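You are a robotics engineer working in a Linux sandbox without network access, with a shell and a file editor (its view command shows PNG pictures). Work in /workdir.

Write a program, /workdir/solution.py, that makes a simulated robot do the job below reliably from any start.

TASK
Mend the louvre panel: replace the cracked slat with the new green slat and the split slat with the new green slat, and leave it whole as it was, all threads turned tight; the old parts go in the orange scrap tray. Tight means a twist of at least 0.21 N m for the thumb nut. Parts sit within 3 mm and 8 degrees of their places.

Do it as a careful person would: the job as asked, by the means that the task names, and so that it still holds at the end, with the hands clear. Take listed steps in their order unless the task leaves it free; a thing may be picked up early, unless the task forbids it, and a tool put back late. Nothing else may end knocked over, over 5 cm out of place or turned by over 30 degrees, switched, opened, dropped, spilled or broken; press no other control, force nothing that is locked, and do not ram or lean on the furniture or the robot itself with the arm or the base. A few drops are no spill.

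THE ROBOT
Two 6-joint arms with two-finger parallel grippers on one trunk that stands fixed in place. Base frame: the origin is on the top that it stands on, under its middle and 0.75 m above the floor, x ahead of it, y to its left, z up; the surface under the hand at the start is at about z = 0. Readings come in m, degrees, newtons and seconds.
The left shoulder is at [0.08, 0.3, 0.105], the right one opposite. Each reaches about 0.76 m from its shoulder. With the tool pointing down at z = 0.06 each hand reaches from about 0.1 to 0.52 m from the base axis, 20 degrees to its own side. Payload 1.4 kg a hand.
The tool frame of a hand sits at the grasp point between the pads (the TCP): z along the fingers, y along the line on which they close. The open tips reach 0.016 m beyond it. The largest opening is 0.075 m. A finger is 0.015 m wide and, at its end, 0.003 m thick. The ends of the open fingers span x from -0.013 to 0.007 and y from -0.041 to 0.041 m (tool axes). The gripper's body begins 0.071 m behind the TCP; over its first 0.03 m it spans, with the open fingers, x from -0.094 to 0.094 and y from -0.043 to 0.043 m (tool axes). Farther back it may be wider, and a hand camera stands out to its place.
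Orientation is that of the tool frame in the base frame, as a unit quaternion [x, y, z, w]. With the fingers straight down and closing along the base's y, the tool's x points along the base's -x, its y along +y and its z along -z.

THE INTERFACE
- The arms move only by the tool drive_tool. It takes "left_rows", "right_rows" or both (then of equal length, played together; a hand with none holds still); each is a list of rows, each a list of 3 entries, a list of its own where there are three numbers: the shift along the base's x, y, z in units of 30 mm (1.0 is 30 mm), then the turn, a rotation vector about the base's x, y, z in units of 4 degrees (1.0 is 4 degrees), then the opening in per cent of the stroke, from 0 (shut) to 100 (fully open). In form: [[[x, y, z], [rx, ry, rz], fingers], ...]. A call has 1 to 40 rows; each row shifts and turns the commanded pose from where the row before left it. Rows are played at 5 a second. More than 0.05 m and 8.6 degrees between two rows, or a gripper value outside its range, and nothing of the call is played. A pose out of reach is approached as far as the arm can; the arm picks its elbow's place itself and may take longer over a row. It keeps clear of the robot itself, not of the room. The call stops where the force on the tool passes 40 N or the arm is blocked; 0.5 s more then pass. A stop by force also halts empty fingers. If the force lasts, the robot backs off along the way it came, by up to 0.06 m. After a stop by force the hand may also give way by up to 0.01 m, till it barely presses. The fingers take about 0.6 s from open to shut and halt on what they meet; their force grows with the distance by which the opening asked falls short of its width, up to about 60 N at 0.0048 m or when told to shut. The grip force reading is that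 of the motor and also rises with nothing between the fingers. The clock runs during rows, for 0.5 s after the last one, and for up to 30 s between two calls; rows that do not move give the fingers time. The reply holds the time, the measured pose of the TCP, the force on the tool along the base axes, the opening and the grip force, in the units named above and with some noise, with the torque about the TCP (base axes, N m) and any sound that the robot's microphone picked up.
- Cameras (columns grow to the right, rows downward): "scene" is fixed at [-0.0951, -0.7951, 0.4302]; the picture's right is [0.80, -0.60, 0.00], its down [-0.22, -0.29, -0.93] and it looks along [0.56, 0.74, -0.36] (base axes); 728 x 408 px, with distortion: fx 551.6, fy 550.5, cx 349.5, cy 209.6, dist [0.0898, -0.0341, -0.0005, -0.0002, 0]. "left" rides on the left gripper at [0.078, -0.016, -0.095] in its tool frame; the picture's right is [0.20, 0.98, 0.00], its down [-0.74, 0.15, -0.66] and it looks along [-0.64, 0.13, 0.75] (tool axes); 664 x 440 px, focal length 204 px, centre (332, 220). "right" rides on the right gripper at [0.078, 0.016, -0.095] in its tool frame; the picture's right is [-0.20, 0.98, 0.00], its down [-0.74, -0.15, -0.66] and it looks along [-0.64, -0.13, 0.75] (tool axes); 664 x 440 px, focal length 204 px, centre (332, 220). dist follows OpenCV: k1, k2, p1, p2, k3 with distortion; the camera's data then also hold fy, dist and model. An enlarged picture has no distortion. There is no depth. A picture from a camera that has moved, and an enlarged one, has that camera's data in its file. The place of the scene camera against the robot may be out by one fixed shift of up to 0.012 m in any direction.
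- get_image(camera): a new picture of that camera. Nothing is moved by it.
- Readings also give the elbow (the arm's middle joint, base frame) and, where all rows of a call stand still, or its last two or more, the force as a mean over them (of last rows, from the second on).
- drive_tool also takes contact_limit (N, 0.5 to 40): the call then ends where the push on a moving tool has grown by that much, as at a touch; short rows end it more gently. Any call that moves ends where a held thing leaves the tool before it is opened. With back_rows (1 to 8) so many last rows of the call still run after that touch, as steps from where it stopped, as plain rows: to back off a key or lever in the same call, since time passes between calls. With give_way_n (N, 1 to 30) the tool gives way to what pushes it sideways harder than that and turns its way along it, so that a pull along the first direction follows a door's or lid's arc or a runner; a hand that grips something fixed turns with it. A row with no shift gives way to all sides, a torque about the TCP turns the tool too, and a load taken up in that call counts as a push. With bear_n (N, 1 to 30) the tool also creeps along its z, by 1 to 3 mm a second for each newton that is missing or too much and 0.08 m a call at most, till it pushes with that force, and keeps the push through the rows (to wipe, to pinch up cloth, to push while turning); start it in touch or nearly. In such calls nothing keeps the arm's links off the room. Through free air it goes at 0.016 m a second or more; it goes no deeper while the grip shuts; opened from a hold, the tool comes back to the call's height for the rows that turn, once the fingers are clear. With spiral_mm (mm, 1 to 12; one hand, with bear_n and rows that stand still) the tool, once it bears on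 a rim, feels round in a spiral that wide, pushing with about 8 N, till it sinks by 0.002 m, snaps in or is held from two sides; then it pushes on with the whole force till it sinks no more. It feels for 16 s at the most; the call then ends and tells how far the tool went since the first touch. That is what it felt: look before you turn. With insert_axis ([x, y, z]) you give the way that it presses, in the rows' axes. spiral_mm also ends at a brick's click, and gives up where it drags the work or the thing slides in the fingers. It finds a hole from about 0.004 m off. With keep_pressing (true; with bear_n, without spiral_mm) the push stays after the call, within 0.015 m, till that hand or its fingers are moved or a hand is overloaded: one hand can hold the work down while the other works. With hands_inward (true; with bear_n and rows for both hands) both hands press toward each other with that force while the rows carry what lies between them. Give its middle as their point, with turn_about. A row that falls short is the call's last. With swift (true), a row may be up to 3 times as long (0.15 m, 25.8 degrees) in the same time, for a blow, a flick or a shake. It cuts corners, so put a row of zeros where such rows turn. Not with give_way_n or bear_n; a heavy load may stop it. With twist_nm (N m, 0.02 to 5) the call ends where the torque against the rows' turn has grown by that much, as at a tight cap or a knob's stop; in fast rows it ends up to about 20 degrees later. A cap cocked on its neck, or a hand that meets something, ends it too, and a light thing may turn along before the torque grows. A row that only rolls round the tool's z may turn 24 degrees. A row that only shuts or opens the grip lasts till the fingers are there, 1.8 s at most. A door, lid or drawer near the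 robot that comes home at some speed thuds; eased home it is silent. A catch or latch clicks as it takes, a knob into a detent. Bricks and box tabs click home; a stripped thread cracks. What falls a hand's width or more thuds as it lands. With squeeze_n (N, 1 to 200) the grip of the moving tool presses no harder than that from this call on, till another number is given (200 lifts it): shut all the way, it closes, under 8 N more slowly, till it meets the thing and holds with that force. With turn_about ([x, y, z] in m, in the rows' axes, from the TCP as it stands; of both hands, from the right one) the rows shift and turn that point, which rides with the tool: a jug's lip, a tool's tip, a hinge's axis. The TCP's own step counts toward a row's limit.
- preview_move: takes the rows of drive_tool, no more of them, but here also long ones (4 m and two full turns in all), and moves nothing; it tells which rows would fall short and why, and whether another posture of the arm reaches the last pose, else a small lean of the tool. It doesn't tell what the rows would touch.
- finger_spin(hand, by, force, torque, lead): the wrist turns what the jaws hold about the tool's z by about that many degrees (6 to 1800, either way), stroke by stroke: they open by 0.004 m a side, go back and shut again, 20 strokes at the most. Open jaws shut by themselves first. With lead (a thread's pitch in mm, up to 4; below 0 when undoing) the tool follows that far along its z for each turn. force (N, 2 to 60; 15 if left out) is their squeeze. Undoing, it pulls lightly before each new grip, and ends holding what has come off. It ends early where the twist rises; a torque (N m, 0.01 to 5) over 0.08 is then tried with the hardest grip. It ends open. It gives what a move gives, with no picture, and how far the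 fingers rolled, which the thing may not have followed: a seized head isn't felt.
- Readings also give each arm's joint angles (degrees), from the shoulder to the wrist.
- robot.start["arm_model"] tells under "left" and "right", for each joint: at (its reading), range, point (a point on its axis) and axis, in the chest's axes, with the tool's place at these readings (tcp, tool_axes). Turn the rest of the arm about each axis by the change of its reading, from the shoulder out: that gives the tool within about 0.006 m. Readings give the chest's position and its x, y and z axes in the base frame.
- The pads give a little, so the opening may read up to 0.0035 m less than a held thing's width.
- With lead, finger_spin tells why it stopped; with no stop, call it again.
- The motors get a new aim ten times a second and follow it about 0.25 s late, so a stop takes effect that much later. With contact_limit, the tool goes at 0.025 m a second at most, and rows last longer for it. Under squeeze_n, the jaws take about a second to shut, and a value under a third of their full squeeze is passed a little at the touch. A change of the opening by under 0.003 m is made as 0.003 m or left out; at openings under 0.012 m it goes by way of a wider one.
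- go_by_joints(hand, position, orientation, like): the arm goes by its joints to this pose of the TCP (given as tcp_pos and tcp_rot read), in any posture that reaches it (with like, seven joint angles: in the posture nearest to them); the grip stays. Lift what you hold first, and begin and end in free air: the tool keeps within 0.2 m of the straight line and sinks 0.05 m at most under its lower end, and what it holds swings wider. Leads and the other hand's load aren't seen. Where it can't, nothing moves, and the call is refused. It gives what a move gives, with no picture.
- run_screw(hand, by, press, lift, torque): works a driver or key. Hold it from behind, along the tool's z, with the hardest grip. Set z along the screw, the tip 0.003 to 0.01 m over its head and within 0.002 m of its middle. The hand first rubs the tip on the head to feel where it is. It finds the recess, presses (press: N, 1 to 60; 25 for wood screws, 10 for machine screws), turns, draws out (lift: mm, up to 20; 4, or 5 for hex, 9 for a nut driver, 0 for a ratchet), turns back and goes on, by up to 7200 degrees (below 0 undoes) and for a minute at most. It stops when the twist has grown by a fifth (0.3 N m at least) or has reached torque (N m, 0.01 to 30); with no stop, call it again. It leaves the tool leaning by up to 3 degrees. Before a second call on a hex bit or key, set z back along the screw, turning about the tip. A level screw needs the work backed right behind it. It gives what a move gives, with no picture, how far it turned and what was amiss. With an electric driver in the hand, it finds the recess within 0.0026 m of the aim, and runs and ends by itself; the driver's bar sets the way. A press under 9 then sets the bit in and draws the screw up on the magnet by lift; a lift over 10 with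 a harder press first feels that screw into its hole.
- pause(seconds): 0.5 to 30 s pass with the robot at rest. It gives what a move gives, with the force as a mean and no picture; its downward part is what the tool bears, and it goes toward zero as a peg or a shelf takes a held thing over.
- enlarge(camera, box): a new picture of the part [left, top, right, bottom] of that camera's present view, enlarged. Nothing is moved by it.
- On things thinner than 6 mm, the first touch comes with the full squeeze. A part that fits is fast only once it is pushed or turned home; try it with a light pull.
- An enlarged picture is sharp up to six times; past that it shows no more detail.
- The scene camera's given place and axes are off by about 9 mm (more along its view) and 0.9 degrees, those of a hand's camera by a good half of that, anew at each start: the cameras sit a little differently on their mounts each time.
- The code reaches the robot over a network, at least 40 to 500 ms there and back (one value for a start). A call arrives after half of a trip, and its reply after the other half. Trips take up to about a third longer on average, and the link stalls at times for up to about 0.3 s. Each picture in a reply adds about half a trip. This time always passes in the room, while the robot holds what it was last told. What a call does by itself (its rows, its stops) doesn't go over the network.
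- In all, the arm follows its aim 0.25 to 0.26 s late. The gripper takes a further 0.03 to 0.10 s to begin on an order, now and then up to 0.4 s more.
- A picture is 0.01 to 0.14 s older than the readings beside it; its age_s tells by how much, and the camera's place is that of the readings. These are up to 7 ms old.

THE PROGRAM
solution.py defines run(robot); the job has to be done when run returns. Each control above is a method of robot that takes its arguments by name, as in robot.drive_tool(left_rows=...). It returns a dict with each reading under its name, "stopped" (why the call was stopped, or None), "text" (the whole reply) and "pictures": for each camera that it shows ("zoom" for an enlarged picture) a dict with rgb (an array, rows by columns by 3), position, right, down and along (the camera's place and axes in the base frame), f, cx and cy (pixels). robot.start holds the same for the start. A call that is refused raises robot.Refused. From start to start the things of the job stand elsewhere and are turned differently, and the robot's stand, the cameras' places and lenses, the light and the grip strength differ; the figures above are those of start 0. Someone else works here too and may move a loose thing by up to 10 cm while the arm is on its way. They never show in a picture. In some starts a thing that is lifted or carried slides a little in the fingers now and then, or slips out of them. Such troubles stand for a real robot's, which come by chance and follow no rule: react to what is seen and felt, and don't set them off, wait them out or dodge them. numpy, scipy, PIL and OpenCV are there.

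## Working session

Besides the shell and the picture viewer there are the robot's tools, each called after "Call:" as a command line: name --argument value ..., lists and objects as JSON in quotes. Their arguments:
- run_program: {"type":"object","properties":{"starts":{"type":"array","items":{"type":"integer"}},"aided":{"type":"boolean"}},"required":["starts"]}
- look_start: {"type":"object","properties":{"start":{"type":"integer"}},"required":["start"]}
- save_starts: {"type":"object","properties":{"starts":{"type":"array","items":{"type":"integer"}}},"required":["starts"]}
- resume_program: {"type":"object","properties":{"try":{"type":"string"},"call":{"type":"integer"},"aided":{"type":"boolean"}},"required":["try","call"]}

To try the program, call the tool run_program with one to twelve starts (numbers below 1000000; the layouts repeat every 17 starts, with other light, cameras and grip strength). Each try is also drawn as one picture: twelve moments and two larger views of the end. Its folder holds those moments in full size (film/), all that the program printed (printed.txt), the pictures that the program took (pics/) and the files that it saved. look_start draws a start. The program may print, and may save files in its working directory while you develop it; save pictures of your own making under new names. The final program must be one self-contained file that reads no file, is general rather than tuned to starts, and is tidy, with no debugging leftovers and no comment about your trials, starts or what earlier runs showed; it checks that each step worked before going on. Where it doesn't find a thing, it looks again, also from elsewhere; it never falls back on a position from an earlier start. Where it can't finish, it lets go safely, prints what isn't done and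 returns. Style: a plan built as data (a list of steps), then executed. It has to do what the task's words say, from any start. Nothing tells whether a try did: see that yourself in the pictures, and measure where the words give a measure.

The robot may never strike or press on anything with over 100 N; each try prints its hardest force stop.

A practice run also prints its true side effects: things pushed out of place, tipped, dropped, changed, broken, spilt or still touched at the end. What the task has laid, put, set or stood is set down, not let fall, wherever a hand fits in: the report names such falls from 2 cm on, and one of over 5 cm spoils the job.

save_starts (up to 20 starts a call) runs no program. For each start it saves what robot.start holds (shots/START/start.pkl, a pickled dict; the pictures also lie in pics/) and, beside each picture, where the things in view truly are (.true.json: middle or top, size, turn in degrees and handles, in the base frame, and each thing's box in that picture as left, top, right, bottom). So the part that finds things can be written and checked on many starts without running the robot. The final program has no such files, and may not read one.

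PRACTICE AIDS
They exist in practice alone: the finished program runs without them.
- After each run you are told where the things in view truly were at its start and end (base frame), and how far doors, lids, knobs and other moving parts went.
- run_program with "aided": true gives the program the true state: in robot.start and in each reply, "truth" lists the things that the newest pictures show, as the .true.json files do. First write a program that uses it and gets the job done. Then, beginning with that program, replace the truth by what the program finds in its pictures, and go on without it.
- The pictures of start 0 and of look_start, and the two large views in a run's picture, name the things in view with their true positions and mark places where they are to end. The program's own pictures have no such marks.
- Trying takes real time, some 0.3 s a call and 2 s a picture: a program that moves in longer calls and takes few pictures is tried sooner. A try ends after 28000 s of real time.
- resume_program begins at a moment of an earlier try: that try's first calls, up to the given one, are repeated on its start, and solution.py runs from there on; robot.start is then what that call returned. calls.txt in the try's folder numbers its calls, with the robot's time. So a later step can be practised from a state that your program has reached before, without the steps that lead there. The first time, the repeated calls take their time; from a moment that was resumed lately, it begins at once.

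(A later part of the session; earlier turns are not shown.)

```bash
cd /workdir && cat mk.py dev/hooks.py dev/run.py dev/drops.py dev/off.py dev/show.py dev/tight.py dev/dry.py
```

```text
"""mk.py [run call] [last=N] [extra.py]: build a development solution.py"""
import sys,glob,base64,ast
a=sys.argv[1:]; last=[x for x in a if x.startswith('last=')]; extra=[x for x in a if x.endswith('.py')]; a=[x for x in a if x not in last+extra]
res=None
if a: res=(int(a[1]),base64.b64encode(open(f'runs/{a[0]}/state_{int(a[1]):04d}.pkl','rb').read()).decode())
s=''.join(open(f).read() for f in sorted(glob.glob('src/*.py')))+'\n'+open('dev/hooks.py').read()+''.join(open(f).read() for f in extra)+f'RESUME={res!r}\nLAST={last[0][5:] if last else None}\n'+open('dev/run.py').read()
ast.parse(s); open('solution.py','w').write(s)
import pickle, time
np.set_printoptions(precision=4,suppress=True,linewidth=170)
DEV={'n':0,'truth':None,'calls':0}
LOG=open('log.txt','w'); OUT=open('out.txt','w'); _print=print
def print(*a): _print(*a,file=OUT,flush=True)
class Spy:
    def __init__(s,robot):
        s._r=robot; s.start=dict(robot.start); s.start['pictures']={**{k:dict(position=[0,0,0],right=[1,0,0],down=[0,1,0],along=[0,0,1]) for k in('left','right')},**s.start.get('pictures',{})}; DEV['last']=s.start; DEV['clock']=s.start['clock']; s.Refused=robot.Refused; DEV['truth']=robot.start.get('truth')
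    def __getattr__(s,k):
        f=getattr(s._r,k)
        def g(**a):
            r=f(**a); DEV['calls']+=1
            if r.get('truth'): DEV['truth']=r['truth']
            if 'clock' in r: DEV['clock']=r['clock']
            skip=('left_','right_','clock','chest','taken','right joints','left joints')
            ls=[l for l in r['text'].split('\n') if not l.startswith(skip) and 'f, cx and cy' not in l and l.strip()]
            ls=[l.replace('the force on the tool changed by as much as was asked; the commanded pose now lies on the row\'s line, as far along as the tool got','TOUCH') for l in ls]
            if k=='drive_tool':
                sd='right' if 'right_rows' in a else 'left'
                LOG.write('#%d t=%.1f %s n=%d %s pos %s F %s T %s open %.1f grip %.0f %s\n'%(DEV['calls'],r['clock'],sd,len(a[sd+'_rows']),{x:y for x,y in a.items() if 'rows' not in x},np.round(np.array(r[sd+'_tcp_pos'])*1000,1),r[sd+'_ft_force'],r[sd+'_torque'],r[sd+'_opening']*1000,r[sd+'_grasp_force'],' | '.join(ls))); LOG.flush()
            if ls: print('   #%d %s %s'%(DEV['calls'],k,' | '.join(ls)[:500]))
            if k in('get_image','enlarge'): DEV['rgb']=list(r['pictures'].values())[0]['rgb']
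            DEV['last']=r
            return r
        return g
_vinit=View.__init__
def _vi(self,picture,arm):
    _vinit(self,picture,arm); self.n=DEV['calls']; self.truth=DEV['truth']
    d=dict(png=cv2.imencode('.png',np.asarray(picture['rgb'])[...,::-1])[1].tobytes(),pic={k:v for k,v in picture.items() if k!='rgb'},side=arm.side,joints=arm.joints,opening=arm.opening,errors=arm.errors,mount=arm.mount,given=arm.given_mount,base=arm.base,truth=DEV['truth'],held=arm.held,in_hand=arm.in_hand,pose=dict(DEV['job'].room.pose),seated=set(DEV['job'].room.seated))
    d['astray']=dict(DEV['job'].room.astray); pickle.dump(d,open('v%04d.pkl'%self.n,'wb'))
View.__init__=_vi
def fmt(T):
    t=to_twist(T); return '[%.1f %.1f %.1f | %.2f %.2f %.2f]'%(*(t[:3]*1000),*np.degrees(t[3:]))
def fmt6(t): return '[%.1f %.1f %.1f | %.2f %.2f %.2f]'%(*(t[:3]*1000),*np.degrees(t[3:]))
def truth(name):
    return [(t['centre'],t['yaw'],t['tilt']) for t in (DEV['truth'] or []) if name in t['name'] and 'centre' in t]
def overlay(view,solids,pose,others=(),sc=2):
    im=cv2.resize(np.uint8(view.image),None,fx=sc,fy=sc,interpolation=cv2.INTER_CUBIC)
    _,px,_,g=model_edges(view,solids,others,pose)
    for (u,v),s in zip(px*sc,g): cv2.circle(im,(int(u),int(v)),1,(255,255,255) if s else (255,0,255),-1)
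    return im
_fit=fit
def fit(views,solids,guess,spread,others=(),*a,**k):
    pose,share=_fit(views,solids,guess,spread,others,*a,**k)
    if DEV.get('quiet'): return pose,share
    print('   fit',[v.n for v in views],len(solids),fmt(pose),'moved',fmt(inv(guess)@pose),'%.2f'%share)
    for v in views:
        DEV['n']+=1
        cv2.imwrite('f%04d_%03d.jpg'%(v.n,DEV['n']),overlay(v,solids,pose,others)[...,::-1],[1,85])
    return pose,share
_seek=seek
def seek(views,solids,tell,guesses,spread,others):
    DEV['quiet']=True; pose,share=_seek(views,solids,tell,guesses,spread,others); DEV['quiet']=False
    pickle.dump(([v.n for v in views],[s.__dict__ for s in solids],tell.__name__,guesses,spread,[s.__dict__ for s in others],pose),open('s%04d.pkl'%views[-1].n,'wb'))
    for v in views:
        DEV['n']+=1
        cv2.imwrite('f%04d_%03d_seek.jpg'%(v.n,DEV['n']),overlay(v,solids,pose,others)[...,::-1],[1,85])
    return pose,share
import base64,traceback
KEEP=('errors','mount','given_mount','fingers','base')
def _dump(job,k):
    st={'step':k,'job':{n:v for n,v in job.__dict__.items() if n not in('right','left','room','obstacles')},'room':{n:v for n,v in job.room.__dict__.items() if n not in('right','left')},
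        'arms':{s:{n:v for n,v in getattr(job,s).__dict__.items() if n in KEEP} for s in('right','left')}}
    pickle.dump(st,open('state_%04d.pkl'%DEV['calls'],'wb'))
def _trace(cls,*names):
    for n in names:
        def w(self,*a,_f=getattr(cls,n),_n=n,**k):
            print('>',_n,*[x.side if isinstance(x,Arm) else x for x in a if isinstance(x,(Arm,str)) or isinstance(x,tuple) and isinstance(x[0],str)],'#%d'%DEV['calls'])
            r=_f(self,*a,**k)
            if _n=='choose_grip': print('  grip',r and (fmt(r[0].tool@DOWN),r[0].gap,r[1]),'part',fmt(self.room.pose[a[1]]))
            if _n=='locate': print('  located',a[0],a[0] in self.pose and fmt(self.pose[a[0]]),'in frame',a[0] in self.pose and fmt(inv(self.pose[FRAME])@self.pose[a[0]]),truth(a[0][0])[:0])
            return r
        setattr(cls,n,w)
_trace(Job,'choose_grip','pick_up','look_for','take_out','shift_fallen','put_away','put_in','lay_down','unscrew'); _trace(Room,'locate','find')
def run(robot):
    robot=Spy(robot); job=Job(robot); first=0; t0=time.time(); DEV['job']=job
    if RESUME:
        DEV['calls']=RESUME[0]; st=pickle.loads(base64.b64decode(RESUME[1])); first=st['step']; job.__dict__.update(st['job']); job.room.__dict__.update(st['room'])
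        for s in st['arms']: getattr(job,s).__dict__.update(st['arms'][s])
    for k,(name,step,*args) in list(enumerate(PLAN))[first:LAST]:
        _dump(job,k); DEV['step']=k; print('=== step %d %s: call %d, clock %.0f, real %.0f'%(k,name,DEV['calls'],DEV['clock'],time.time()-t0))
        for attempt in range(ATTEMPTS):
            try:
                if attempt: job.take_stock()
                step(job,*args); break
            except (Failed,robot.Refused) as e:
                print('TROUBLE',e,'#%d'%DEV['calls']); _print(k,str(e)[:60],DEV['calls'])
        else:
            print('FAILED'); _print('FAILED',name); job.give_up(); return
    _dump(job,k+1); print('=== end: call %d, clock %.0f, real %.0f'%(DEV['calls'],DEV['clock'],time.time()-t0))
    print({k:fmt(v) for k,v in job.room.pose.items()})
# practice only: open the fingers on the way, to try the recovery
_drive=Arm.drive
DROP={'rng':None,'left':None,'key':None,'count':{}}
DROP_P=0.45; DROP_SHARE=0.7
def _dropping(self,rows,**options):
    if DROP['rng'] is None:
        st=self.robot.start; DROP['rng']=np.random.default_rng(int(abs(st['left_tcp_pos'][0])*1e4+abs(st['right_tcp_pos'][2])*1e7+abs(st['left_tcp_pos'][2])*1e9))
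        DROP['on']=DROP['rng'].random()<DROP_SHARE; print('DROPS',DROP['on']); _print('drops',DROP['on'])
    rng=DROP['rng']
    if not self.held:
        if DROP['key'] and DROP['key'][0]==self.side: DROP['key']=None
    elif DROP['on']:
        if DROP['key'] is None:
            DROP['key']=(self.side,self.held); k=(DEV['step'],self.side)
            DROP['left']=rng.integers(4,{'nut':34,'strip':48,'slat':50}[self.held[0]]) if rng.random()<DROP_P and k not in DROP['count'] else 1e9
            DROP['count'][k]=1
        if len(rows)>=4 and len(rows)!=21:
            if DROP['left']<len(rows):
                n=max(1,int(DROP['left'])); DROP['left']=1e9; held,self.held=self.held,None
                _drive(self,rows[:n]+[self.row(fingers=100*(self.opening+.008)/STROKE)]*4)
                self.held=held; print('DROPPED',held,fmt(self.tool@self.in_hand),'in frame',fmt(inv(DEV['job'].frame)@self.tool@self.in_hand),'#%d'%DEV['calls'])
                self.opening=0
                if DEV.get('dry'): DEV['dry']()
                return _drive(self,[self.row()]*2)
            DROP['left']-=len(rows)
    return _drive(self,rows,**options)
Arm.drive=_dropping
"""offline helpers: load the sources and saved views"""
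import glob,pickle,sys
src=''.join(open(f).read() for f in sorted(glob.glob('/workdir/src/*.py')))
exec(compile(src,'src','exec'))
np.set_printoptions(precision=4,suppress=True,linewidth=170)
class R0:
    def __init__(s,n): s.start=pickle.load(open(f'/workdir/shots/{n%17}/start.pkl','rb'))
def load(run,n):
    d=pickle.load(open(f'/workdir/runs/{run}/v{n:04d}.pkl','rb'))
    a=Arm(R0(int(run.split('start')[1].split('_')[0])),d['side']);a.joints=d['joints'];a.opening=d['opening'];a.errors=d['errors'];a.mount=d['mount'];a.given_mount=d['given'];a.base=d.get('base',np.eye(4));a.held=d.get('held');a.in_hand=d.get('in_hand')
    rgb=cv2.imdecode(np.frombuffer(d['png'],np.uint8),1)[...,::-1].copy()
    v=View(dict(d['pic'],rgb=rgb),a);v.rgb=rgb;v.truth=d['truth'];v.n=n;a.read=v.read;a.plain_view=v
    v.room=Room(a,a);v.room.pose=d.get('pose',{});v.room.seated=d.get('seated',set())
    return v
def fmt(T):
    t=to_twist(T); return '[%.1f %.1f %.1f | %.2f %.2f %.2f]'%(*(t[:3]*1000),*np.degrees(t[3:]))
def fmt6(t): return '[%.1f %.1f %.1f | %.2f %.2f %.2f]'%(*(t[:3]*1000),*np.degrees(t[3:]))
def overlay(view,solids,pose,others=(),sc=2,im=None):
    if im is None: im=cv2.resize(view.rgb,None,fx=sc,fy=sc,interpolation=cv2.INTER_CUBIC)
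    _,px,_,g=model_edges(view,solids,others,pose)
    for (u,v),s in zip(px*sc,g): cv2.circle(im,(int(u),int(v)),1 if sc>1 else 0,(255,255,255) if s else (255,0,255),-1)
    return im
def save(f,im): cv2.imwrite(f,np.ascontiguousarray(im[...,::-1]))
def grid(ims,cols):
    ims=list(ims)
    while len(ims)%cols: ims.append(ims[0]*0)
    return np.vstack([np.hstack(ims[i:i+cols]) for i in range(0,len(ims),cols)])
def whole(nuts=(-1,1),strips=(-1,1),slats=range(6)):
    S=frame_solids()
    for i in slats: S+=moved(slat_solids(),shift(0,SLAT_Y[i],SLAT_Z))
    for s in strips: S+=moved(strip_solids(),shift(s*STUD_X,0,RAIL_TOP))
    for s in nuts: S+=moved(nut_solids(),shift(s*STUD_X,0,STRIP_TOP))
    return S
def rectify(v,F,cx,cy,z,half=.022,res=.0001,ticks=True):
    s=np.arange(-half,half,res)
    Y,X=np.meshgrid(cy-s,cx-s)   # up = +X, left = +Y
    P=apply(inv(v.camera)@F,np.dstack([X,Y,np.full_like(X,z)]))
    im=cv2.remap(v.rgb,np.float32(v.pixels(P)-.5),None,cv2.INTER_CUBIC)
    im=np.uint8(np.clip((im/255.)**.8*255,0,255))
    if ticks:
        for m in range(int((cx-half)*1000)+1,int((cx+half)*1000)+1):
            r=int(round((cx+half-m/1000)/res))
            cv2.line(im,(0,r),(12 if m%5==0 else 5,r),(255,255,255),1)
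            if m%5==0:
                cv2.putText(im,str(m),(14,r+4),0,.35,(255,255,0),1)
                for n in range(int((cy-half)*1000)+1,int((cy+half)*1000)+1):
                    if n%5==0: cv2.circle(im,(int(round((cy+half-n/1000)/res)),r),1,(255,0,255),-1)
        for n in range(int((cy-half)*1000)+1,int((cy+half)*1000)+1):
            c=int(round((cy+half-n/1000)/res))
            cv2.line(im,(c,0),(c,12 if n%5==0 else 5),(255,255,255),1)
            if n%5==0: cv2.putText(im,str(n),(c-10,24),0,.35,(255,255,0),1)
    return im
"""show.py run cols n n ...: tile fit overlays (f####) or plain views"""
exec(open('/workdir/dev/off.py').read())
run=sys.argv[1]; ims=[]
for a in sys.argv[3:]:
    fs=sorted(glob.glob(f'/workdir/runs/{run}/f{int(a.rstrip("v")):04d}_*.jpg'))
    im=cv2.imread(fs[0])[...,::-1] if fs and not a.endswith('v') else load(run,int(a.rstrip('v'))).rgb
    w=1400//int(sys.argv[2]); ims.append(cv2.resize(np.ascontiguousarray(im),(w,w*440//664),interpolation=cv2.INTER_AREA))
save('/workdir/tmp/a.png',grid(ims,int(sys.argv[2])))
import re,sys,glob,numpy as np
for f in sorted(glob.glob(f'runs/{sys.argv[1]}_start*/out.txt')):
    cur=None
    for l in open(f):
        if l.startswith('==='):
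            if cur: print(f[5:-8],name,' '.join(cur))
            cur=[] ; name=l.split(':')[0][-12:]
        m=re.match(r'DEV tighten (\S+) \[(.*?)\] \[(.*?)\] (\[.*?\]) (\[\(.*\]|\[\])$',l.strip())
        if m:
            T=[float(x) for x in m.group(3).split()]
            fr=re.search(r'\], (-?[\d.]+),',m.group(4))
            cur.append('%.0f:%d(%s)'%(float(m.group(1)),T[2]*100,fr.group(1)[:-2] if fr else '?'))
"""dry run of solution.py against a fake robot (catches plain programming errors only)"""
import os,sys,pickle,numpy as np
from scipy.spatial.transform import Rotation as Ro
os.makedirs('/workdir/tmp/dry',exist_ok=True); os.chdir('/workdir/tmp/dry')
G={'__name__':'sol'}; exec(compile(open('/workdir/solution.py').read(),'/workdir/solution.py','exec'),G)
class Fake:
    class Refused(Exception): pass
    def __init__(s):
        s.start=pickle.load(open('/workdir/shots/0/start.pkl','rb')); s.arms={k:G['Arm'](s,k) for k in('left','right')}; s.t=0; s.n=0
    def reply(s,stopped=None):
        r={'text':'','stopped':stopped,'clock':s.t,'pictures':{}}
        for k,a in s.arms.items():
            r[k+'_tcp_pos']=list(a.read[:3,3]); r[k+'_tcp_rot']=list(Ro.from_matrix(a.read[:3,:3]).as_quat())
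            r[k+'_joint angles']=list(np.degrees(np.insert(a.joints,2,0))); r[k+'_opening']=a.opening; r[k+'_ft_force']=[0,0,0]; r[k+'_torque']=[0,0,.4 if s.tight else 0]; r[k+'_grasp_force']=0
        return r
    tight=False
    def drive_tool(s,left_rows=None,right_rows=None,**o):
        for k,rows in(('left',left_rows),('right',right_rows)):
            if not rows: continue
            a=s.arms[k]; assert 1<=len(rows)<=40,len(rows)
            for p,r,f in rows:
                m=3 if o.get('swift') else 1
                assert np.linalg.norm(p)*.03<=.05*m and (np.linalg.norm(r)*4<=8.6*m) and 0<=f<=100,(p,r,f)
                T=a.read.copy(); T[:3,3]+=np.array(p)*.03; T[:3,:3]=Ro.from_rotvec(np.radians(4)*np.array(r)).as_matrix()@T[:3,:3]
                a.joints,got=a.solve(T); a.read=T if G['distance'](T,got)<.001 else got; s.t+=.2
                if f>0: a.opening=f*.075/100; a.pre=a.opening; s.tight=False
                else: a.opening={1:0,22:.009,16:.005,60:.042,52:.042}.get(round(a.pre*1000),.0275)
        s.t+=.7
        if 'twist_nm' in o: s.tight=True; return s.reply('twist')
        return s.reply()
    def pic(s,k):
        a=s.arms[k]; C=a.read@a.mount; p=dict(s.start['pictures'][k]); p.update(position=C[:3,3],right=C[:3,0],down=C[:3,1],along=C[:3,2]); return p
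    def get_image(s,camera): r=s.reply(); r['pictures']={camera:s.pic(camera)}; return r
    def enlarge(s,camera,box): r=s.reply(); r['pictures']={'zoom':s.pic(camera)}; return r
    def pause(s,seconds): return s.reply()
    def finger_spin(s,**k): s.tight=True; return s.reply('twist')
flat=G['flat']; real_fit=G['fit']; real_c=G['Room'].candidates
def fit(views,solids,guess,*a,**k):
    if np.random.rand()<.1: real_fit(views,solids,guess,*a,**k)
    return guess,.9
G['fit']=fit
def cand(self,view,thing,look,around,reach,count=4):
    real_c(self,view,thing,look,around,reach,count)
    P={('frame',0):flat(.354,-.163,7),('tray',0):flat(.326,.365,-2),('slat','new 1'):flat(.318,.15,-14,.03),('slat','new 0'):flat(.333,.21,-14,.03)}
    return [(.9,P.get(thing,self.pose.get(thing)))]
G['Room'].candidates=cand
real_m=G['Arm'].calibrate_mount
G['Arm'].calibrate_mount=lambda s:(s.look(),True)[1]
G['is_bare0']=G['is_bare']; G['is_bare']=lambda c:G['is_bare0'](c)|True
fd=G['Job'].find_damage
def find_damage(job):
    try: fd(job)
    except G['Failed']: pass
    job.damaged=[('slat',4),('slat',1)]
G['PLAN'][:]=[(n,find_damage if f is fd else f,*a) for n,f,*a in G['PLAN']]
def seek(views,solids,tell,guesses,spread,others):
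    if np.random.rand()<.1: real_seek(views,solids,tell,guesses[:1],spread,others)
    g=guesses[np.random.randint(len(guesses)) if np.random.rand()<.5 else 0]
    z=G['apply'](g,G['corners'](solids))[:,2].min(); onf=abs(g[0,3]-.354)<.1 and abs(g[1,3]+.163)<.15
    return G['raised'](g,-z+.04*onf),.9
real_seek=G['seek']; G['seek']=seek
def gone():
    for a in f.arms.values(): a.pre=.001
G['DEV']['dry']=gone
if len(sys.argv)>1: G['DROP'].update(rng=np.random.default_rng(int(sys.argv[1])),on=True); G['DROP_P']=.9
f=Fake(); G['run'](f); print('dry run ended, clock',f.t)
```

```bash
cd /workdir && ls runs/017_start46 | head -30; grep -n "While\|STEP\|INJECT\|confirm\|DEV seat" runs/017_start46/out.txt | head -120
```

```text
calls.txt
f0003_001.jpg
f0003_002.jpg
f0003_003.jpg
f0003_004.jpg
f0003_005.jpg
f0003_006.jpg
f0003_007.jpg
f0003_008.jpg
f0003_009.jpg
f0013_010.jpg
f0015_011.jpg
f0017_012.jpg
f0019_013.jpg
f0021_014.jpg
f0023_015.jpg
f0025_016.jpg
f0027_017.jpg
f0038_018.jpg
f0038_019.jpg
f0038_020.jpg
f0038_021.jpg
f0038_022.jpg
f0038_023.jpg
f0038_024.jpg
f0038_025.jpg
f0038_026.jpg
f0040_027.jpg
f0042_028.jpg
f0044_029.jpg
206:DEV seat [-0.5 0.3 8.9 | 0.38 0.29 -0.05] [ 0.4 -1.5  2.6] [-0.02  0.15  0.13]
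207:DEV seat [-0.4 0.7 -0.4 | 0.14 0.04 -0.04] [ 0.2 -2.5  4.3] [0.02 0.08 0.11]
208:DEV seat [-0.4 0.7 -0.4 | 0.14 0.04 -0.04] [ 0.2 -2.5  4.3] [0.02 0.08 0.11]
211:DEV confirm ('slat', 'new 0') [0.0 0.1 0.1 | 0.08 0.01 0.11] 0.83
253:DEV seat [0.1 -0.4 16.4 | -0.19 0.25 -0.19] [-1.7 -0.5  1.8] [-0.06  0.09  0.12]
254:DEV seat [-1.0 -2.4 14.0 | -0.24 0.23 -0.08] [-0.6 -1.3  2.1] [0.01 0.11 0.08]
255:DEV seat [0.0 -2.3 3.5 | -0.34 0.42 -0.27] [-0.7 -2.2  4.9] [0.02 0.24 0.19]
256:DEV seat [0.3 -0.9 1.6 | 0.54 0.50 -0.50] [-0.3 -0.7  4.2] [0.01 0.12 0.18]
257:DEV seat [0.3 -0.9 1.6 | 0.54 0.50 -0.50] [-0.3 -0.7  4.2] [0.01 0.12 0.18]
260:DEV confirm ('slat', 'new 1') [0.1 -1.4 -0.2 | 0.29 0.11 -0.60] 0.44
281:DEV seat [1.1 -0.2 10.6 | -0.15 -0.03 0.02] [2.5 1.3 2.7] [-0.17  0.08  0.11]
282:DEV seat [0.0 -0.4 8.6 | -0.40 0.38 0.08] [-0.3  0.3  3.6] [ 0.    0.07 -0.01]
283:DEV seat [-0.4 -0.6 8.5 | -0.65 0.15 0.16] [0.3 0.3 4.4] [-0.01  0.09  0.01]
284:DEV seat [-0.3 -0.7 8.5 | -0.72 0.06 0.08] [ 0.6 -0.2  5.3] [0.05 0.02 0.  ]
285:DEV seat [0.1 -0.6 8.6 | -0.96 -0.03 0.08] [0.4 0.1 4.6] [-0.06  0.08  0.01]
286:DEV seat [0.1 -0.6 8.6 | -0.96 -0.03 0.08] [0.4 0.1 4.6] [-0.06  0.08  0.01]
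295:DEV seat [-1.1 -0.8 10.7 | -0.41 -0.02 0.01] [-0.5 -0.5  3.9] [0.   0.   0.14]
296:DEV seat [-1.4 -0.7 10.5 | -0.50 -0.09 0.16] [-0.4  0.8  3.9] [-0.01 -0.02  0.14]
297:DEV seat [-1.0 -0.6 9.7 | -0.74 -0.18 0.16] [-0.1  1.4  5.1] [-0.14  0.05  0.08]
298:DEV seat [-0.5 -0.7 8.7 | -0.82 -0.26 0.16] [-1.4  0.5  4.3] [-0.03  0.06  0.03]
299:DEV seat [-0.6 -0.7 8.6 | -0.82 -0.26 0.16] [-0.2  0.1  4.9] [0.03 0.07 0.  ]
300:DEV seat [-0.6 -0.7 8.6 | -0.82 -0.26 0.16] [-0.2  0.1  4.9] [0.03 0.07 0.  ]
309:DEV seat [-0.9 -0.9 12.0 | -0.02 0.10 -0.11] [0.  0.4 4.1] [-0.14  0.04  0.05]
310:DEV seat [-0.9 -0.6 11.0 | -0.27 0.02 -0.05] [-0.9  1.2  2.4] [-0.17  0.02  0.04]
311:DEV seat [-0.5 -0.8 10.0 | -0.28 0.19 0.11] [-0.8  1.9  5. ] [-0.16  0.04  0.04]
312:DEV seat [-0.4 -0.9 8.5 | -0.28 -0.28 0.13] [-0.8  0.9  4.9] [-0.02 -0.01  0.04]
313:DEV seat [0.1 -0.8 8.7 | -0.53 -0.37 0.27] [-0.8 -0.3  5.7] [0.03 0.05 0.08]
314:DEV seat [0.1 -0.8 8.7 | -0.53 -0.37 0.27] [-0.8 -0.3  5.7] [0.03 0.05 0.08]
340:DEV seat [-0.8 -0.5 11.4 | -0.03 0.16 0.09] [0.9 1.3 3.5] [-0.15  0.07  0.  ]
341:DEV seat [-1.1 -0.7 10.0 | -0.20 0.32 0.08] [0.2 0.9 3.9] [-0.16  0.06  0.01]
342:DEV seat [-1.0 -0.4 9.2 | -0.27 0.40 0.24] [0.9 0.2 3.6] [-0.18  0.05 -0.01]
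343:DEV seat [-0.9 -0.5 9.0 | -0.36 0.01 0.25] [-0.7  0.3  5.3] [-0.01  0.09  0.  ]
344:DEV seat [-1.2 -0.7 8.9 | -0.28 -0.07 0.09] [-0.2  0.1  6.5] [ 0.01  0.05 -0.02]
345:DEV seat [-1.2 -0.7 8.9 | -0.28 -0.07 0.09] [-0.2  0.1  6.5] [ 0.01  0.05 -0.02]
354:DEV seat [-0.7 -0.6 11.6 | -0.14 -0.11 -0.13] [0.7 0.1 2.6] [-0.12  0.05  0.02]
355:DEV seat [-0.7 -0.3 11.4 | -0.47 -0.10 0.02] [0.1 0.3 3.8] [ 0.1  -0.03  0.03]
356:DEV seat [-1.0 -0.2 10.6 | -0.55 -0.02 0.17] [-0.8  1.1  3.8] [-0.11  0.03  0.07]
357:DEV seat [-0.7 -0.7 9.3 | -0.63 0.21 0.16] [0.7 1.6 5. ] [-0.14  0.06  0.05]
358:DEV seat [-0.5 -0.9 8.7 | -0.87 -0.19 0.17] [-1.7  0.2  5.6] [0.05 0.05 0.08]
359:DEV seat [-0.5 -0.9 8.7 | -0.87 -0.19 0.17] [-1.7  0.2  5.6] [0.05 0.05 0.08]
368:DEV seat [0.2 -0.5 10.5 | -0.12 -0.06 -0.09] [-0.4 -0.8  5. ] [0.1  0.04 0.04]
369:DEV seat [-0.8 -0.6 8.0 | -0.29 0.12 0.30] [-0.6  0.3  4.5] [ 0.02  0.06 -0.02]
370:DEV seat [-0.6 -0.7 8.0 | -0.38 0.20 0.46] [-0.2  0.6  5.1] [0.05 0.   0.02]
371:DEV seat [-0.7 -0.7 8.0 | -0.22 0.20 0.47] [0.1 0.2 4.9] [0.06 0.04 0.01]
372:DEV seat [0.3 -0.3 8.3 | -0.38 0.04 0.54] [0.  1.6 4.2] [0.01 0.04 0.04]
373:DEV seat [0.3 -0.3 8.3 | -0.38 0.04 0.54] [0.  1.6 4.2] [0.01 0.04 0.04]
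399:DEV seat [0.2 0.1 9.0 | 0.07 0.08 0.01] [-0.8  0.5  3.4] [-0.11 -0.01  0.03]
400:DEV seat [0.6 0.1 8.8 | -0.26 0.07 0.08] [-1.2 -0.8  5.8] [0.09 0.09 0.07]
401:DEV seat [0.5 0.1 8.8 | -0.09 0.23 0.09] [-0.9 -0.3  4.8] [0.06 0.08 0.05]
402:DEV seat [-0.2 -0.1 8.9 | -0.41 0.23 0.08] [-2.4 -0.1  4.5] [0.01 0.08 0.03]
403:DEV seat [-0.6 -0.1 8.6 | -0.25 0.23 -0.08] [-1.5 -0.5  4. ] [0.06 0.08 0.01]
404:DEV seat [-0.6 -0.1 8.6 | -0.25 0.23 -0.08] [-1.5 -0.5  4. ] [0.06 0.08 0.01]
413:DEV seat [0.1 -0.6 10.7 | -0.04 0.04 -0.12] [1.5 1.1 4.9] [-0.03  0.05  0.09]
414:DEV seat [-0.2 -0.5 8.4 | -0.61 -0.04 0.27] [-0.9 -0.4  5.6] [-0.04  0.07  0.05]
415:DEV seat [-1.0 -0.5 8.6 | -0.85 0.04 0.09] [-1.8  1.   3.5] [0.   0.05 0.03]
416:DEV seat [-0.8 -0.5 8.5 | -0.94 -0.04 0.25] [-1.1 -0.6  5.1] [0.06 0.06 0.02]
417:DEV seat [-1.0 -0.6 8.5 | -0.86 -0.26 0.26] [-0.7 -0.2  5.4] [0.03 0.08 0.01]
418:DEV seat [-1.0 -0.6 8.5 | -0.86 -0.26 0.26] [-0.7 -0.2  5.4] [0.03 0.08 0.01]
431:DEV seat [-0.4 -0.4 10.4 | -0.16 0.07 0.22] [1.7 0.7 3.1] [-0.16  0.04  0.03]
432:DEV seat [-1.2 -0.4 8.4 | -0.40 0.01 0.20] [-1.9  0.6  3.7] [-0.06 -0.01 -0.04]
433:DEV seat [-0.6 -0.1 8.2 | -0.39 -0.01 0.20] [ 0.  -0.3  5.2] [0.   0.02 0.02]
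434:DEV seat [-0.6 -0.1 8.2 | -0.23 -0.17 0.22] [0.7 0.5 6.1] [-0.01  0.06  0.05]
435:DEV seat [-0.5 -0.1 8.2 | -0.39 -0.01 0.20] [-0.1 -0.3  4.7] [0.01 0.06 0.03]
436:DEV seat [-0.5 -0.1 8.2 | -0.39 -0.01 0.20] [-0.1 -0.3  4.7] [0.01 0.06 0.03]
462:DEV seat [-0.6 -1.0 10.9 | -0.16 0.15 -0.07] [-0.2  1.4  3.4] [-0.12  0.04  0.02]
463:DEV seat [-0.9 -0.8 9.0 | -0.57 0.09 0.25] [0.8 1.  3.1] [-0.17  0.05  0.  ]
464:DEV seat [-0.8 -0.8 8.9 | -0.56 0.08 0.09] [-1.2  0.1  5.2] [ 0.01 -0.01  0.04]
465:DEV seat [-0.5 -0.6 8.8 | -0.64 -0.01 0.09] [-0.8 -0.1  5.2] [0.02 0.02 0.06]
466:DEV seat [-0.8 -0.8 8.6 | -0.64 0.15 0.08] [-0.7  0.1  6.8] [0.06 0.04 0.05]
467:DEV seat [-0.8 -0.8 8.6 | -0.64 0.15 0.08] [-0.7  0.1  6.8] [0.06 0.04 0.05]
476:DEV seat [-0.4 -0.9 12.7 | 0.02 0.11 -0.15] [ 0.7 -0.6  1.2] [-0.14  0.02 -0.01]
477:DEV seat [-1.0 -0.9 11.5 | -0.07 0.20 0.09] [0.9 0.9 2.6] [-0.15  0.03  0.03]
478:DEV seat [-1.2 -0.7 10.9 | -0.39 0.52 -0.02] [-0.6  0.8  2.8] [-0.14  0.06  0.  ]
479:DEV seat [-1.4 -0.6 9.6 | -0.63 0.44 0.05] [1.7 1.8 4.2] [-0.17  0.07  0.05]
480:DEV seat [-1.4 -0.9 8.6 | -0.71 0.36 0.05] [-0.5  0.1  5. ] [-0.01  0.01  0.  ]
481:DEV seat [-1.4 -0.9 8.6 | -0.71 0.36 0.05] [-0.5  0.1  5. ] [-0.01  0.01  0.  ]
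490:DEV seat [-0.1 -0.1 12.2 | -0.55 0.15 -0.03] [0.6 0.5 3.2] [-0.11  0.05 -0.03]
491:DEV seat [-0.6 -0.3 11.5 | -0.39 0.33 -0.03] [0.3 0.4 3.3] [-0.18  0.04  0.03]
492:DEV seat [-1.0 -0.1 11.0 | -0.72 0.64 0.10] [-0.6  0.5  3.7] [-0.17  0.09  0.01]
493:DEV seat [-1.2 -0.6 10.7 | -0.88 0.32 0.03] [-0.4  0.9  4.4] [-0.19  0.05  0.08]
494:DEV seat [-0.8 -0.4 9.5 | -0.96 0.55 0.09] [-0.7  1.3  4.5] [-0.2   0.03 -0.01]
495:DEV seat [-0.8 -0.4 9.5 | -0.96 0.55 0.09] [-0.7  1.3  4.5] [-0.2   0.03 -0.01]
521:DEV seat [-0.0 -0.6 10.8 | -0.31 0.49 -0.13] [1.1 0.1 3.6] [-0.04  0.04  0.09]
522:DEV seat [-0.9 -0.3 10.2 | -0.72 0.73 0.10] [ 0.4 -0.5  3.3] [-0.12  0.06 -0.01]
523:DEV seat [-0.8 -0.4 9.1 | -0.72 0.74 0.34] [-1.   0.6  2.4] [-0.14  0.03 -0.01]
524:DEV seat [-0.6 -0.5 9.0 | -0.96 0.49 0.34] [1.1 0.2 5.2] [0.05 0.08 0.  ]
525:DEV seat [-0.8 -0.6 9.0 | -1.04 0.42 0.34] [0.2 0.5 6.3] [ 0.06  0.09 -0.01]
526:DEV seat [-0.8 -0.6 9.0 | -1.04 0.42 0.34] [0.2 0.5 6.3] [ 0.06  0.09 -0.01]
535:DEV seat [-0.1 -1.0 22.1 | -0.34 0.08 0.11] [ 0.1 -0.2  3.5] [ 0.05 -0.01  0.02]
536:DEV seat [-0.5 -1.2 22.1 | -0.49 0.07 -0.30] [1.  0.3 4.2] [0.05 0.   0.02]
537:DEV seat [-1.0 -1.5 22.0 | -0.42 0.32 -0.14] [ 0.7 -0.8  5.2] [0.02 0.04 0.  ]
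538:DEV seat [-0.9 -1.5 22.0 | -0.75 0.17 -0.15] [-0.6 -0.5  5.7] [ 0.08 -0.01  0.01]
539:DEV seat [-0.7 -1.4 22.1 | -0.51 0.25 0.02] [-0.7  0.5  4.5] [ 0.07 -0.04 -0.01]
540:DEV seat [-0.7 -1.4 22.1 | -0.51 0.25 0.02] [-0.7  0.5  4.5] [ 0.07 -0.04 -0.01]
549:DEV seat [-0.5 -0.9 11.5 | -0.12 0.11 0.20] [ 0.1 -1.   2.6] [-0.13  0.04 -0.01]
550:DEV seat [-0.8 -0.6 9.8 | -0.36 0.20 0.18] [-0.1  0.5  3. ] [-0.15  0.07 -0.01]
551:DEV seat [-1.1 -0.7 8.4 | -0.20 0.37 0.18] [0.9 0.9 6.8] [-0.02  0.1   0.01]
552:DEV seat [-0.7 -0.9 8.7 | -0.77 0.13 0.33] [-0.8  0.   4.1] [0.01 0.05 0.01]
553:DEV seat [-0.3 -1.0 8.6 | -0.69 -0.12 0.34] [0.8 0.2 5.4] [0.02 0.08 0.02]
554:DEV seat [-0.3 -1.0 8.6 | -0.69 -0.12 0.34] [0.8 0.2 5.4] [0.02 0.08 0.02]
580:DEV seat [-0.0 -0.5 11.7 | 0.04 0.01 0.02] [1.1 0.2 2. ] [-0.09  0.1   0.  ]
581:DEV seat [-0.5 -0.6 8.4 | 0.20 0.34 0.18] [0.3 0.5 4.6] [ 0.07  0.05 -0.01]
582:DEV seat [-0.7 -0.6 8.5 | -0.28 0.01 0.01] [1.3 1.  5.2] [0.03 0.03 0.07]
583:DEV seat [-0.7 -0.7 8.4 | -0.29 0.18 0.00] [0.5 0.6 5.6] [0.05 0.11 0.01]
584:DEV seat [-0.9 -0.8 8.4 | -0.37 0.25 -0.00] [-0.2 -0.2  4.6] [ 0.09  0.06 -0.01]
585:DEV seat [-0.9 -0.8 8.4 | -0.37 0.25 -0.00] [-0.2 -0.2  4.6] [ 0.09  0.06 -0.01]
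594:DEV seat [0.0 -1.4 22.3 | -0.59 -0.04 0.17] [0.5 0.9 4.5] [ 0.06  0.04 -0.05]
595:DEV seat [-0.8 -1.9 22.3 | -0.51 -0.10 0.18] [0.5 0.4 4.2] [ 0.02  0.   -0.03]
596:DEV seat [-0.8 -1.9 22.2 | -0.59 -0.03 0.18] [ 1.  -0.3  5.3] [0.07 0.01 0.  ]
597:DEV seat [-0.2 -1.4 22.2 | -0.60 -0.19 0.25] [-0.2 -0.9  4.8] [0.09 0.01 0.03]
598:DEV seat [-0.5 -1.9 22.2 | -0.91 -0.19 0.24] [-0.9  0.   4.9] [ 0.04 -0.03  0.  ]
599:DEV seat [-0.5 -1.9 22.2 | -0.91 -0.19 0.24] [-0.9  0.   4.9] [ 0.04 -0.03  0.  ]
608:DEV seat [0.4 -0.4 8.5 | 0.13 0.10 0.12] [ 0.2 -0.6  4.8] [0.05 0.06 0.04]
609:DEV seat [0.2 -0.5 8.5 | 0.04 0.02 0.11] [-0.4 -0.8  4.1] [-0.01  0.06  0.08]
610:DEV seat [0.1 -0.5 8.5 | -0.12 0.02 0.10] [-0.2  0.6  5.3] [0.03 0.06 0.06]
611:DEV seat [-0.3 -0.7 8.3 | -0.03 -0.06 -0.05] [-0.4 -0.5  6.1] [0.03 0.06 0.04]
612:DEV seat [-0.3 -0.8 8.2 | -0.27 0.17 -0.07] [-2.9 -0.7  6.4] [0.1  0.1  0.04]
613:DEV seat [-0.3 -0.8 8.2 | -0.27 0.17 -0.07] [-2.9 -0.7  6.4] [0.1  0.1  0.04]
```

```bash
cd /workdir && sed -n 225,280p runs/017_start46/out.txt | cut -c1-220
```

```text
  grip ('[0.0 7.3 6.1 | -50.00 -0.00 0.00]', 0.06, 0) part [328.2 21.9 7.5 | 49.99 -0.99 -2.12]
   fit [521, 524] 3 [325.2 28.4 5.4 | 39.57 -1.85 -4.50] moved [-3.3 2.5 -6.3 | -10.40 -1.91 -1.62] 0.49
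DEV seek [521, 524] [('0.081 0.59', '[324.3 29.4 6.0 | 33.18 -1.14 -4.35]'), ('0.000 0.00', '[328.2 21.9 7.5 | 49.99 -0.99 -2.12]')]
> choose_grip left ('slat', 1) #524
  grip ('[0.0 7.3 6.1 | -50.00 -0.00 0.00]', 0.06, 0) part [324.3 29.4 6.0 | 33.18 -1.14 -4.35]
   fit [521, 526] 3 [324.9 28.6 5.6 | 36.40 -1.94 -4.59] moved [0.7 -0.8 0.0 | 3.24 -0.70 -0.05] 0.62
DEV gripped [-0.3 0.3 -0.4 | 0.17 -0.04 -0.15] 0.0431
   fit [545] 5 [341.8 371.8 -1.6 | -0.78 -0.02 -0.48] moved [2.2 1.4 -1.6 | -0.78 -0.02 0.21] 0.63
> lay_down left #545
DEV set down True [0.1 0.1 0.3 | 0.11 -0.76 0.01] [ 0.8 -0.9  4.9] [ 0.08  0.03 -0.05]
   fit [558] 3 [340.4 339.9 8.8 | 49.48 0.38 -0.46] moved [-1.1 -3.3 -0.2 | -0.52 0.52 -0.25] 0.47
=== step 11 put in the second new slat: call 558, clock 943, real 1197
> choose_grip right ('slat', 'new 1') #558
  grip ('[-15.0 -12.7 15.1 | 40.00 -0.00 -0.00]', 0.016, 0) part [330.1 162.1 28.9 | -0.75 0.56 -7.41]
> pick_up right ('slat', 'new 1') #558
> choose_grip right ('slat', 'new 1') #558
  grip ('[-15.0 -12.7 15.1 | 40.00 -0.00 -0.00]', 0.016, 0) part [330.1 162.1 28.9 | -0.75 0.56 -7.41]
   fit [563, 566] 3 [333.0 162.9 32.6 | 0.33 1.25 -6.35] moved [2.8 1.1 3.8 | 1.03 0.75 1.07] 0.85
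   fit [563, 569] 3 [334.5 162.4 33.2 | 0.37 0.84 -6.63] moved [1.5 -0.4 0.6 | 0.07 -0.41 -0.28] 0.72
DEV gripped [1.5 -1.1 -0.6 | -0.08 0.11 0.05] 0.005
> put_in ('slat', 1) #578
   fit [582, 581] 3 [299.7 -13.6 100.1 | 2.71 168.34 61.40] moved [0.8 -0.2 -0.3 | 0.03 0.19 0.02] 1.00
DEV in hand [1.5 0.0 -0.6 | -0.00 0.11 -0.00] -> [2.3 -0.2 -0.9 | 0.03 0.30 0.02] 1.00
   fit [585] 41 [337.5 -196.0 -0.9 | -0.16 0.65 -2.06] moved [-0.1 0.4 -0.9 | -0.17 0.64 -0.08] 0.72
   fit [587, 586] 3 [323.3 -268.2 76.2 | 2.65 167.89 61.36] moved [0.2 0.0 1.5 | 0.01 -0.22 -0.09] 0.43
DEV seek [587, 586] [('0.015 0.75', '[324.3 -264.8 71.1 | 0.85 -160.63 -60.71]'), ('0.014 0.77', '[323.9 -266.6 74.6 | 0.57 -162.46 -60.81]'), ('0.000 0.00', '[323.5 -269.2 77.3 | 2.67 168.10 61.46]')]
DEV in hand [2.3 -0.2 -0.9 | 0.03 0.30 0.02] -> [1.5 -0.6 6.4 | -1.13 9.80 1.06] 0.65
   fit [590] 41 [338.9 -196.8 -1.2 | -0.21 0.40 -2.24] moved [1.4 -0.8 -1.2 | -0.22 0.40 -0.17] 0.78
DEV seat [0.1 -0.4 16.4 | -0.19 0.25 -0.19] [-1.7 -0.5  1.8] [-0.06  0.09  0.12]
DEV seat [-1.0 -2.4 14.0 | -0.24 0.23 -0.08] [-0.6 -1.3  2.1] [0.01 0.11 0.08]
DEV seat [0.0 -2.3 3.5 | -0.34 0.42 -0.27] [-0.7 -2.2  4.9] [0.02 0.24 0.19]
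DEV seat [0.3 -0.9 1.6 | 0.54 0.50 -0.50] [-0.3 -0.7  4.2] [0.01 0.12 0.18]
DEV seat [0.3 -0.9 1.6 | 0.54 0.50 -0.50] [-0.3 -0.7  4.2] [0.01 0.12 0.18]
   fit [613] 41 [338.3 -196.9 -1.6 | -0.17 0.60 -2.41] moved [-0.5 -0.1 -1.6 | -0.18 0.60 -0.17] 0.78
   fit [613] 3 [336.0 -258.2 19.5 | 0.12 0.70 -3.01] moved [0.1 -1.4 -0.2 | 0.29 0.11 -0.60] 0.44
DEV confirm ('slat', 'new 1') [0.1 -1.4 -0.2 | 0.29 0.11 -0.60] 0.44
=== step 12 put on the far strip: call 613, clock 1032, real 1312
> choose_grip right ('strip', 1) #613
  grip ('[-12.0 0.0 18.8 | 0.00 -0.00 0.00]', 0.038, 0) part [276.8 -392.2 0.0 | 0.00 0.00 0.00]
> pick_up right ('strip', 1) #613
> choose_grip right ('strip', 1) #613
  grip ('[-12.0 0.0 18.8 | 0.00 -0.00 0.00]', 0.038, 0) part [276.8 -392.2 0.0 | 0.00 0.00 0.00]
   fit [618, 620] 4 [277.9 -392.7 -2.9 | -0.09 -0.05 -0.07] moved [1.1 -0.5 -2.9 | -0.09 -0.05 -0.07] 0.98
   fit [618, 622] 4 [278.4 -392.5 -3.3 | -0.13 -0.14 0.00] moved [0.5 0.1 -0.4 | -0.13 -0.14 0.07] 0.98
DEV gripped [0.9 -1.0 -0.5 | -0.23 0.03 0.15] 0.0282
   fit [633, 632] 4 [263.9 -391.9 54.9 | 0.18 179.90 -0.23] moved [1.3 -0.1 -2.2 | -0.00 -0.35 0.09] 1.00
DEV in hand [0.9 0.0 -0.5 | 0.00 0.03 0.00] -> [2.2 -0.1 -2.6 | -0.00 -0.33 0.09] 1.00
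> put_in ('strip', 1) #635
   fit [638] 44 [341.1 -195.7 -0.5 | 0.05 -0.58 -2.33] moved [2.7 1.3 -0.5 | 0.06 -0.58 0.08] 0.24
> find right ('frame', 0) #638
   fit [641] 44 [330.8 -197.3 0.0 | 0.44 -0.77 -3.26] moved [10.5 0.3 0.0 | 0.47 -0.75 0.74] 0.06
   fit [641] 44 [341.1 -197.3 0.3 | -0.33 -0.24 -2.48] moved [-9.4 1.9 0.3 | -0.32 -0.26 1.52] 0.75
   fit [644] 44 [341.6 -197.1 -0.5 | -0.07 -0.46 -2.53] moved [0.5 0.2 -0.5 | -0.06 -0.46 -0.05] 0.20
   fit [646, 645] 4 [431.5 -211.6 79.9 | 124.09 -129.69 1.72] moved [0.5 0.0 1.3 | -0.00 0.79 0.08] 1.00
DEV in hand [2.2 -0.1 -2.6 | -0.00 -0.33 0.09] -> [2.6 0.0 -1.4 | -0.00 0.47 0.08] 1.00
   fit [649] 44 [341.4 -195.9 -0.4 | -0.01 -0.40 -2.34] moved [-0.2 1.3 -0.4 | 0.00 -0.40 0.20] 0.22
```

```bash
cd /workdir && grep "DEV confirm" runs/017_start*/out.txt | sed 's/runs.017_//; s/.out.txt:DEV confirm//' | awk '{print}' | sort -k2,2 | cut -c1-120
```

```text
start34 ('nut', -1) [-0.0 -0.1 0.5 | -0.38 0.12 -0.56] 0.57
start34 ('nut', 1) [0.2 -0.2 0.5 | -0.10 -0.12 0.43] 0.45
start36 ('nut', -1) [-0.0 -0.6 0.4 | -0.07 0.03 -0.13] 0.51
start36 ('nut', 1) [-0.1 -0.3 0.1 | 0.00 -0.07 -0.08] 0.54
start37 ('nut', -1) [0.4 -0.5 0.6 | -0.10 0.23 0.17] 0.52
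start37 ('nut', 1) [-0.1 -0.6 0.1 | -0.24 -0.10 0.23] 0.54
start39 ('nut', -1) [-0.5 -0.6 1.0 | -0.24 0.05 -0.31] 0.54
start39 ('nut', 1) [0.3 -0.5 0.9 | -0.26 -0.07 0.34] 0.57
start40 ('nut', -1) [-0.1 -0.7 1.0 | -0.31 0.22 0.36] 0.57
start40 ('nut', 1) [-0.5 -0.7 0.3 | -0.17 -0.07 -0.29] 0.55
start42 ('nut', -1) [-0.0 -0.7 0.6 | -0.15 0.09 0.09] 0.59
start42 ('nut', 1) [-0.2 -0.2 -0.1 | -0.19 -0.03 0.16] 0.54
start44 ('nut', -1) [-0.2 -0.4 0.5 | -0.40 0.10 -0.51] 0.58
start44 ('nut', 1) [-0.2 -0.2 -0.0 | -0.09 -0.00 -0.44] 0.58
start34 ('slat', 'new 0') [0.3 0.5 0.1 | -0.06 0.01 0.28] 0.82
start34 ('slat', 'new 1') [-0.4 0.5 0.1 | -0.02 0.00 0.05] 0.72
start35 ('slat', 'new 0') [0.0 -0.1 0.0 | 0.13 -0.03 0.32] 0.79
start35 ('slat', 'new 1') [-0.4 -0.4 -0.1 | 0.18 0.04 -0.19] 0.51
start36 ('slat', 'new 0') [0.1 0.0 0.1 | 0.16 -0.00 0.23] 0.77
start36 ('slat', 'new 1') [-1.0 -0.2 -0.0 | -0.01 0.04 -0.21] 1.00
start37 ('slat', 'new 0') [0.5 0.3 0.1 | -0.08 0.01 0.06] 0.60
start37 ('slat', 'new 1') [0.2 0.0 0.1 | 0.03 0.06 -0.01] 0.59
start39 ('slat', 'new 0') [0.9 0.2 0.1 | 0.06 0.01 0.23] 0.67
start39 ('slat', 'new 1') [0.2 0.2 -0.1 | 0.05 0.03 0.16] 0.59
start40 ('slat', 'new 0') [-0.8 -0.5 -0.1 | 0.13 -0.05 0.16] 0.70
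start40 ('slat', 'new 1') [-0.5 -0.1 -0.0 | 0.06 0.03 -0.17] 0.68
start42 ('slat', 'new 0') [0.3 0.5 0.0 | -0.16 -0.07 0.24] 0.74
start42 ('slat', 'new 1') [-0.2 0.4 0.1 | 0.01 0.01 -0.06] 1.00
start44 ('slat', 'new 0') [0.7 -0.0 0.1 | -0.01 -0.02 0.48] 0.83
start44 ('slat', 'new 1') [0.1 0.2 0.0 | -0.04 0.01 -0.09] 0.37
start46 ('slat', 'new 0') [0.0 0.1 0.1 | 0.08 0.01 0.11] 0.83
start46 ('slat', 'new 1') [0.1 -1.4 -0.2 | 0.29 0.11 -0.60] 0.44
start34 ('strip', -1) [0.6 -0.6 0.1 | 0.08 -0.15 0.15] 0.66
start34 ('strip', 1) [0.2 -0.1 0.6 | -0.19 0.05 0.22] 1.00
start35 ('strip', -1) [0.1 0.0 0.5 | -0.10 0.10 0.15] 0.78
start35 ('strip', 1) [-0.8 0.1 0.1 | -0.10 0.27 0.09] 0.89
start36 ('strip', -1) [-0.6 -0.2 0.8 | -0.12 0.20 0.00] 0.79
start36 ('strip', 1) [-0.3 -0.2 -0.1 | -0.02 0.13 0.09] 0.94
start37 ('strip', -1) [-0.5 0.4 0.5 | -0.15 0.18 0.11] 0.80
start37 ('strip', 1) [-0.3 -0.7 0.0 | 0.02 0.03 0.07] 0.95
start39 ('strip', -1) [0.2 0.1 0.5 | -0.11 0.03 -0.12] 0.87
start39 ('strip', 1) [-0.3 0.1 0.6 | -0.12 0.15 -0.08] 0.71
start40 ('strip', -1) [0.0 -0.0 0.6 | -0.15 0.07 0.15] 0.62
start40 ('strip', 1) [-0.4 -0.4 0.4 | -0.10 0.17 0.17] 1.00
start42 ('strip', -1) [0.4 0.1 0.8 | -0.19 0.11 -0.03] 0.80
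start42 ('strip', 1) [0.0 -0.0 0.4 | -0.11 0.16 0.13] 0.94
start44 ('strip', -1) [0.1 -0.1 0.5 | -0.14 0.03 0.11] 0.85
start44 ('strip', 1) [-0.4 -0.3 0.3 | -0.11 0.13 -0.02] 1.00
```

```bash
cd /workdir && grep -B2 "DEV in hand" runs/017_start*/out.txt | grep -A1 "DEV seek" | grep "in hand" | sed 's/runs.017_//; s/.out.txt.DEV in hand//' | cut -c1-150; python3 dev/show.py 017_start46 2 586 587 613 638
```

```text
start34 [-0.9 -0.1 -4.1 | 0.00 0.09 -0.18] -> [-0.9 -0.1 -4.0 | 0.01 0.41 -0.16] 0.53
start36 [0.0 0.0 0.4 | -0.00 -0.05 0.00] -> [-1.4 -0.2 1.5 | 0.02 0.22 0.01] 0.52
start37 [0.2 -0.1 -2.5 | 0.01 -0.10 -0.02] -> [0.1 -0.2 -2.4 | 0.01 -0.13 -0.02] 0.55
start38 [-0.0 0.0 -1.6 | -0.00 -0.10 0.00] -> [-1.4 -0.1 -1.0 | 0.02 0.14 0.04] 0.21
start39 [-0.2 0.0 -1.0 | 0.00 -0.00 0.00] -> [-0.9 -0.2 -1.5 | -0.01 0.36 0.03] 0.47
start39 [0.7 -0.2 -2.3 | -0.01 -0.32 -0.02] -> [0.4 -0.2 -1.9 | -0.00 -0.54 -0.04] 0.54
start39 [0.6 -0.1 -0.9 | -0.01 -0.29 0.01] -> [0.5 -0.2 -0.7 | -0.01 -0.39 0.01] 0.53
start40 [-1.0 0.0 1.1 | 0.00 0.14 0.03] -> [-1.2 -0.0 1.4 | 0.03 0.17 0.03] 0.51
start40 [-0.5 0.0 -1.3 | 0.00 0.03 0.00] -> [-1.3 -0.1 -0.7 | -0.30 -0.76 1.06] 0.31
start40 [-1.0 -0.0 -1.1 | 0.03 -0.14 -0.05] -> [-1.2 -0.1 -0.9 | 0.02 -0.22 -0.05] 0.52
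start41 [-0.2 0.0 -0.4 | 0.00 -0.05 0.00] -> [-1.3 -0.2 -1.5 | 0.00 -0.01 -0.00] 0.48
start44 [-1.9 0.0 1.5 | 0.03 -0.07 0.03] -> [-2.0 -0.0 1.6 | 0.04 -0.13 0.05] 0.54
start44 [-0.3 0.0 -0.1 | 0.00 0.13 0.00] -> [-1.0 0.0 -1.1 | 0.00 -0.25 0.04] 0.16
start46 [2.3 -0.2 -0.9 | 0.03 0.30 0.02] -> [1.5 -0.6 6.4 | -1.13 9.80 1.06] 0.65
```

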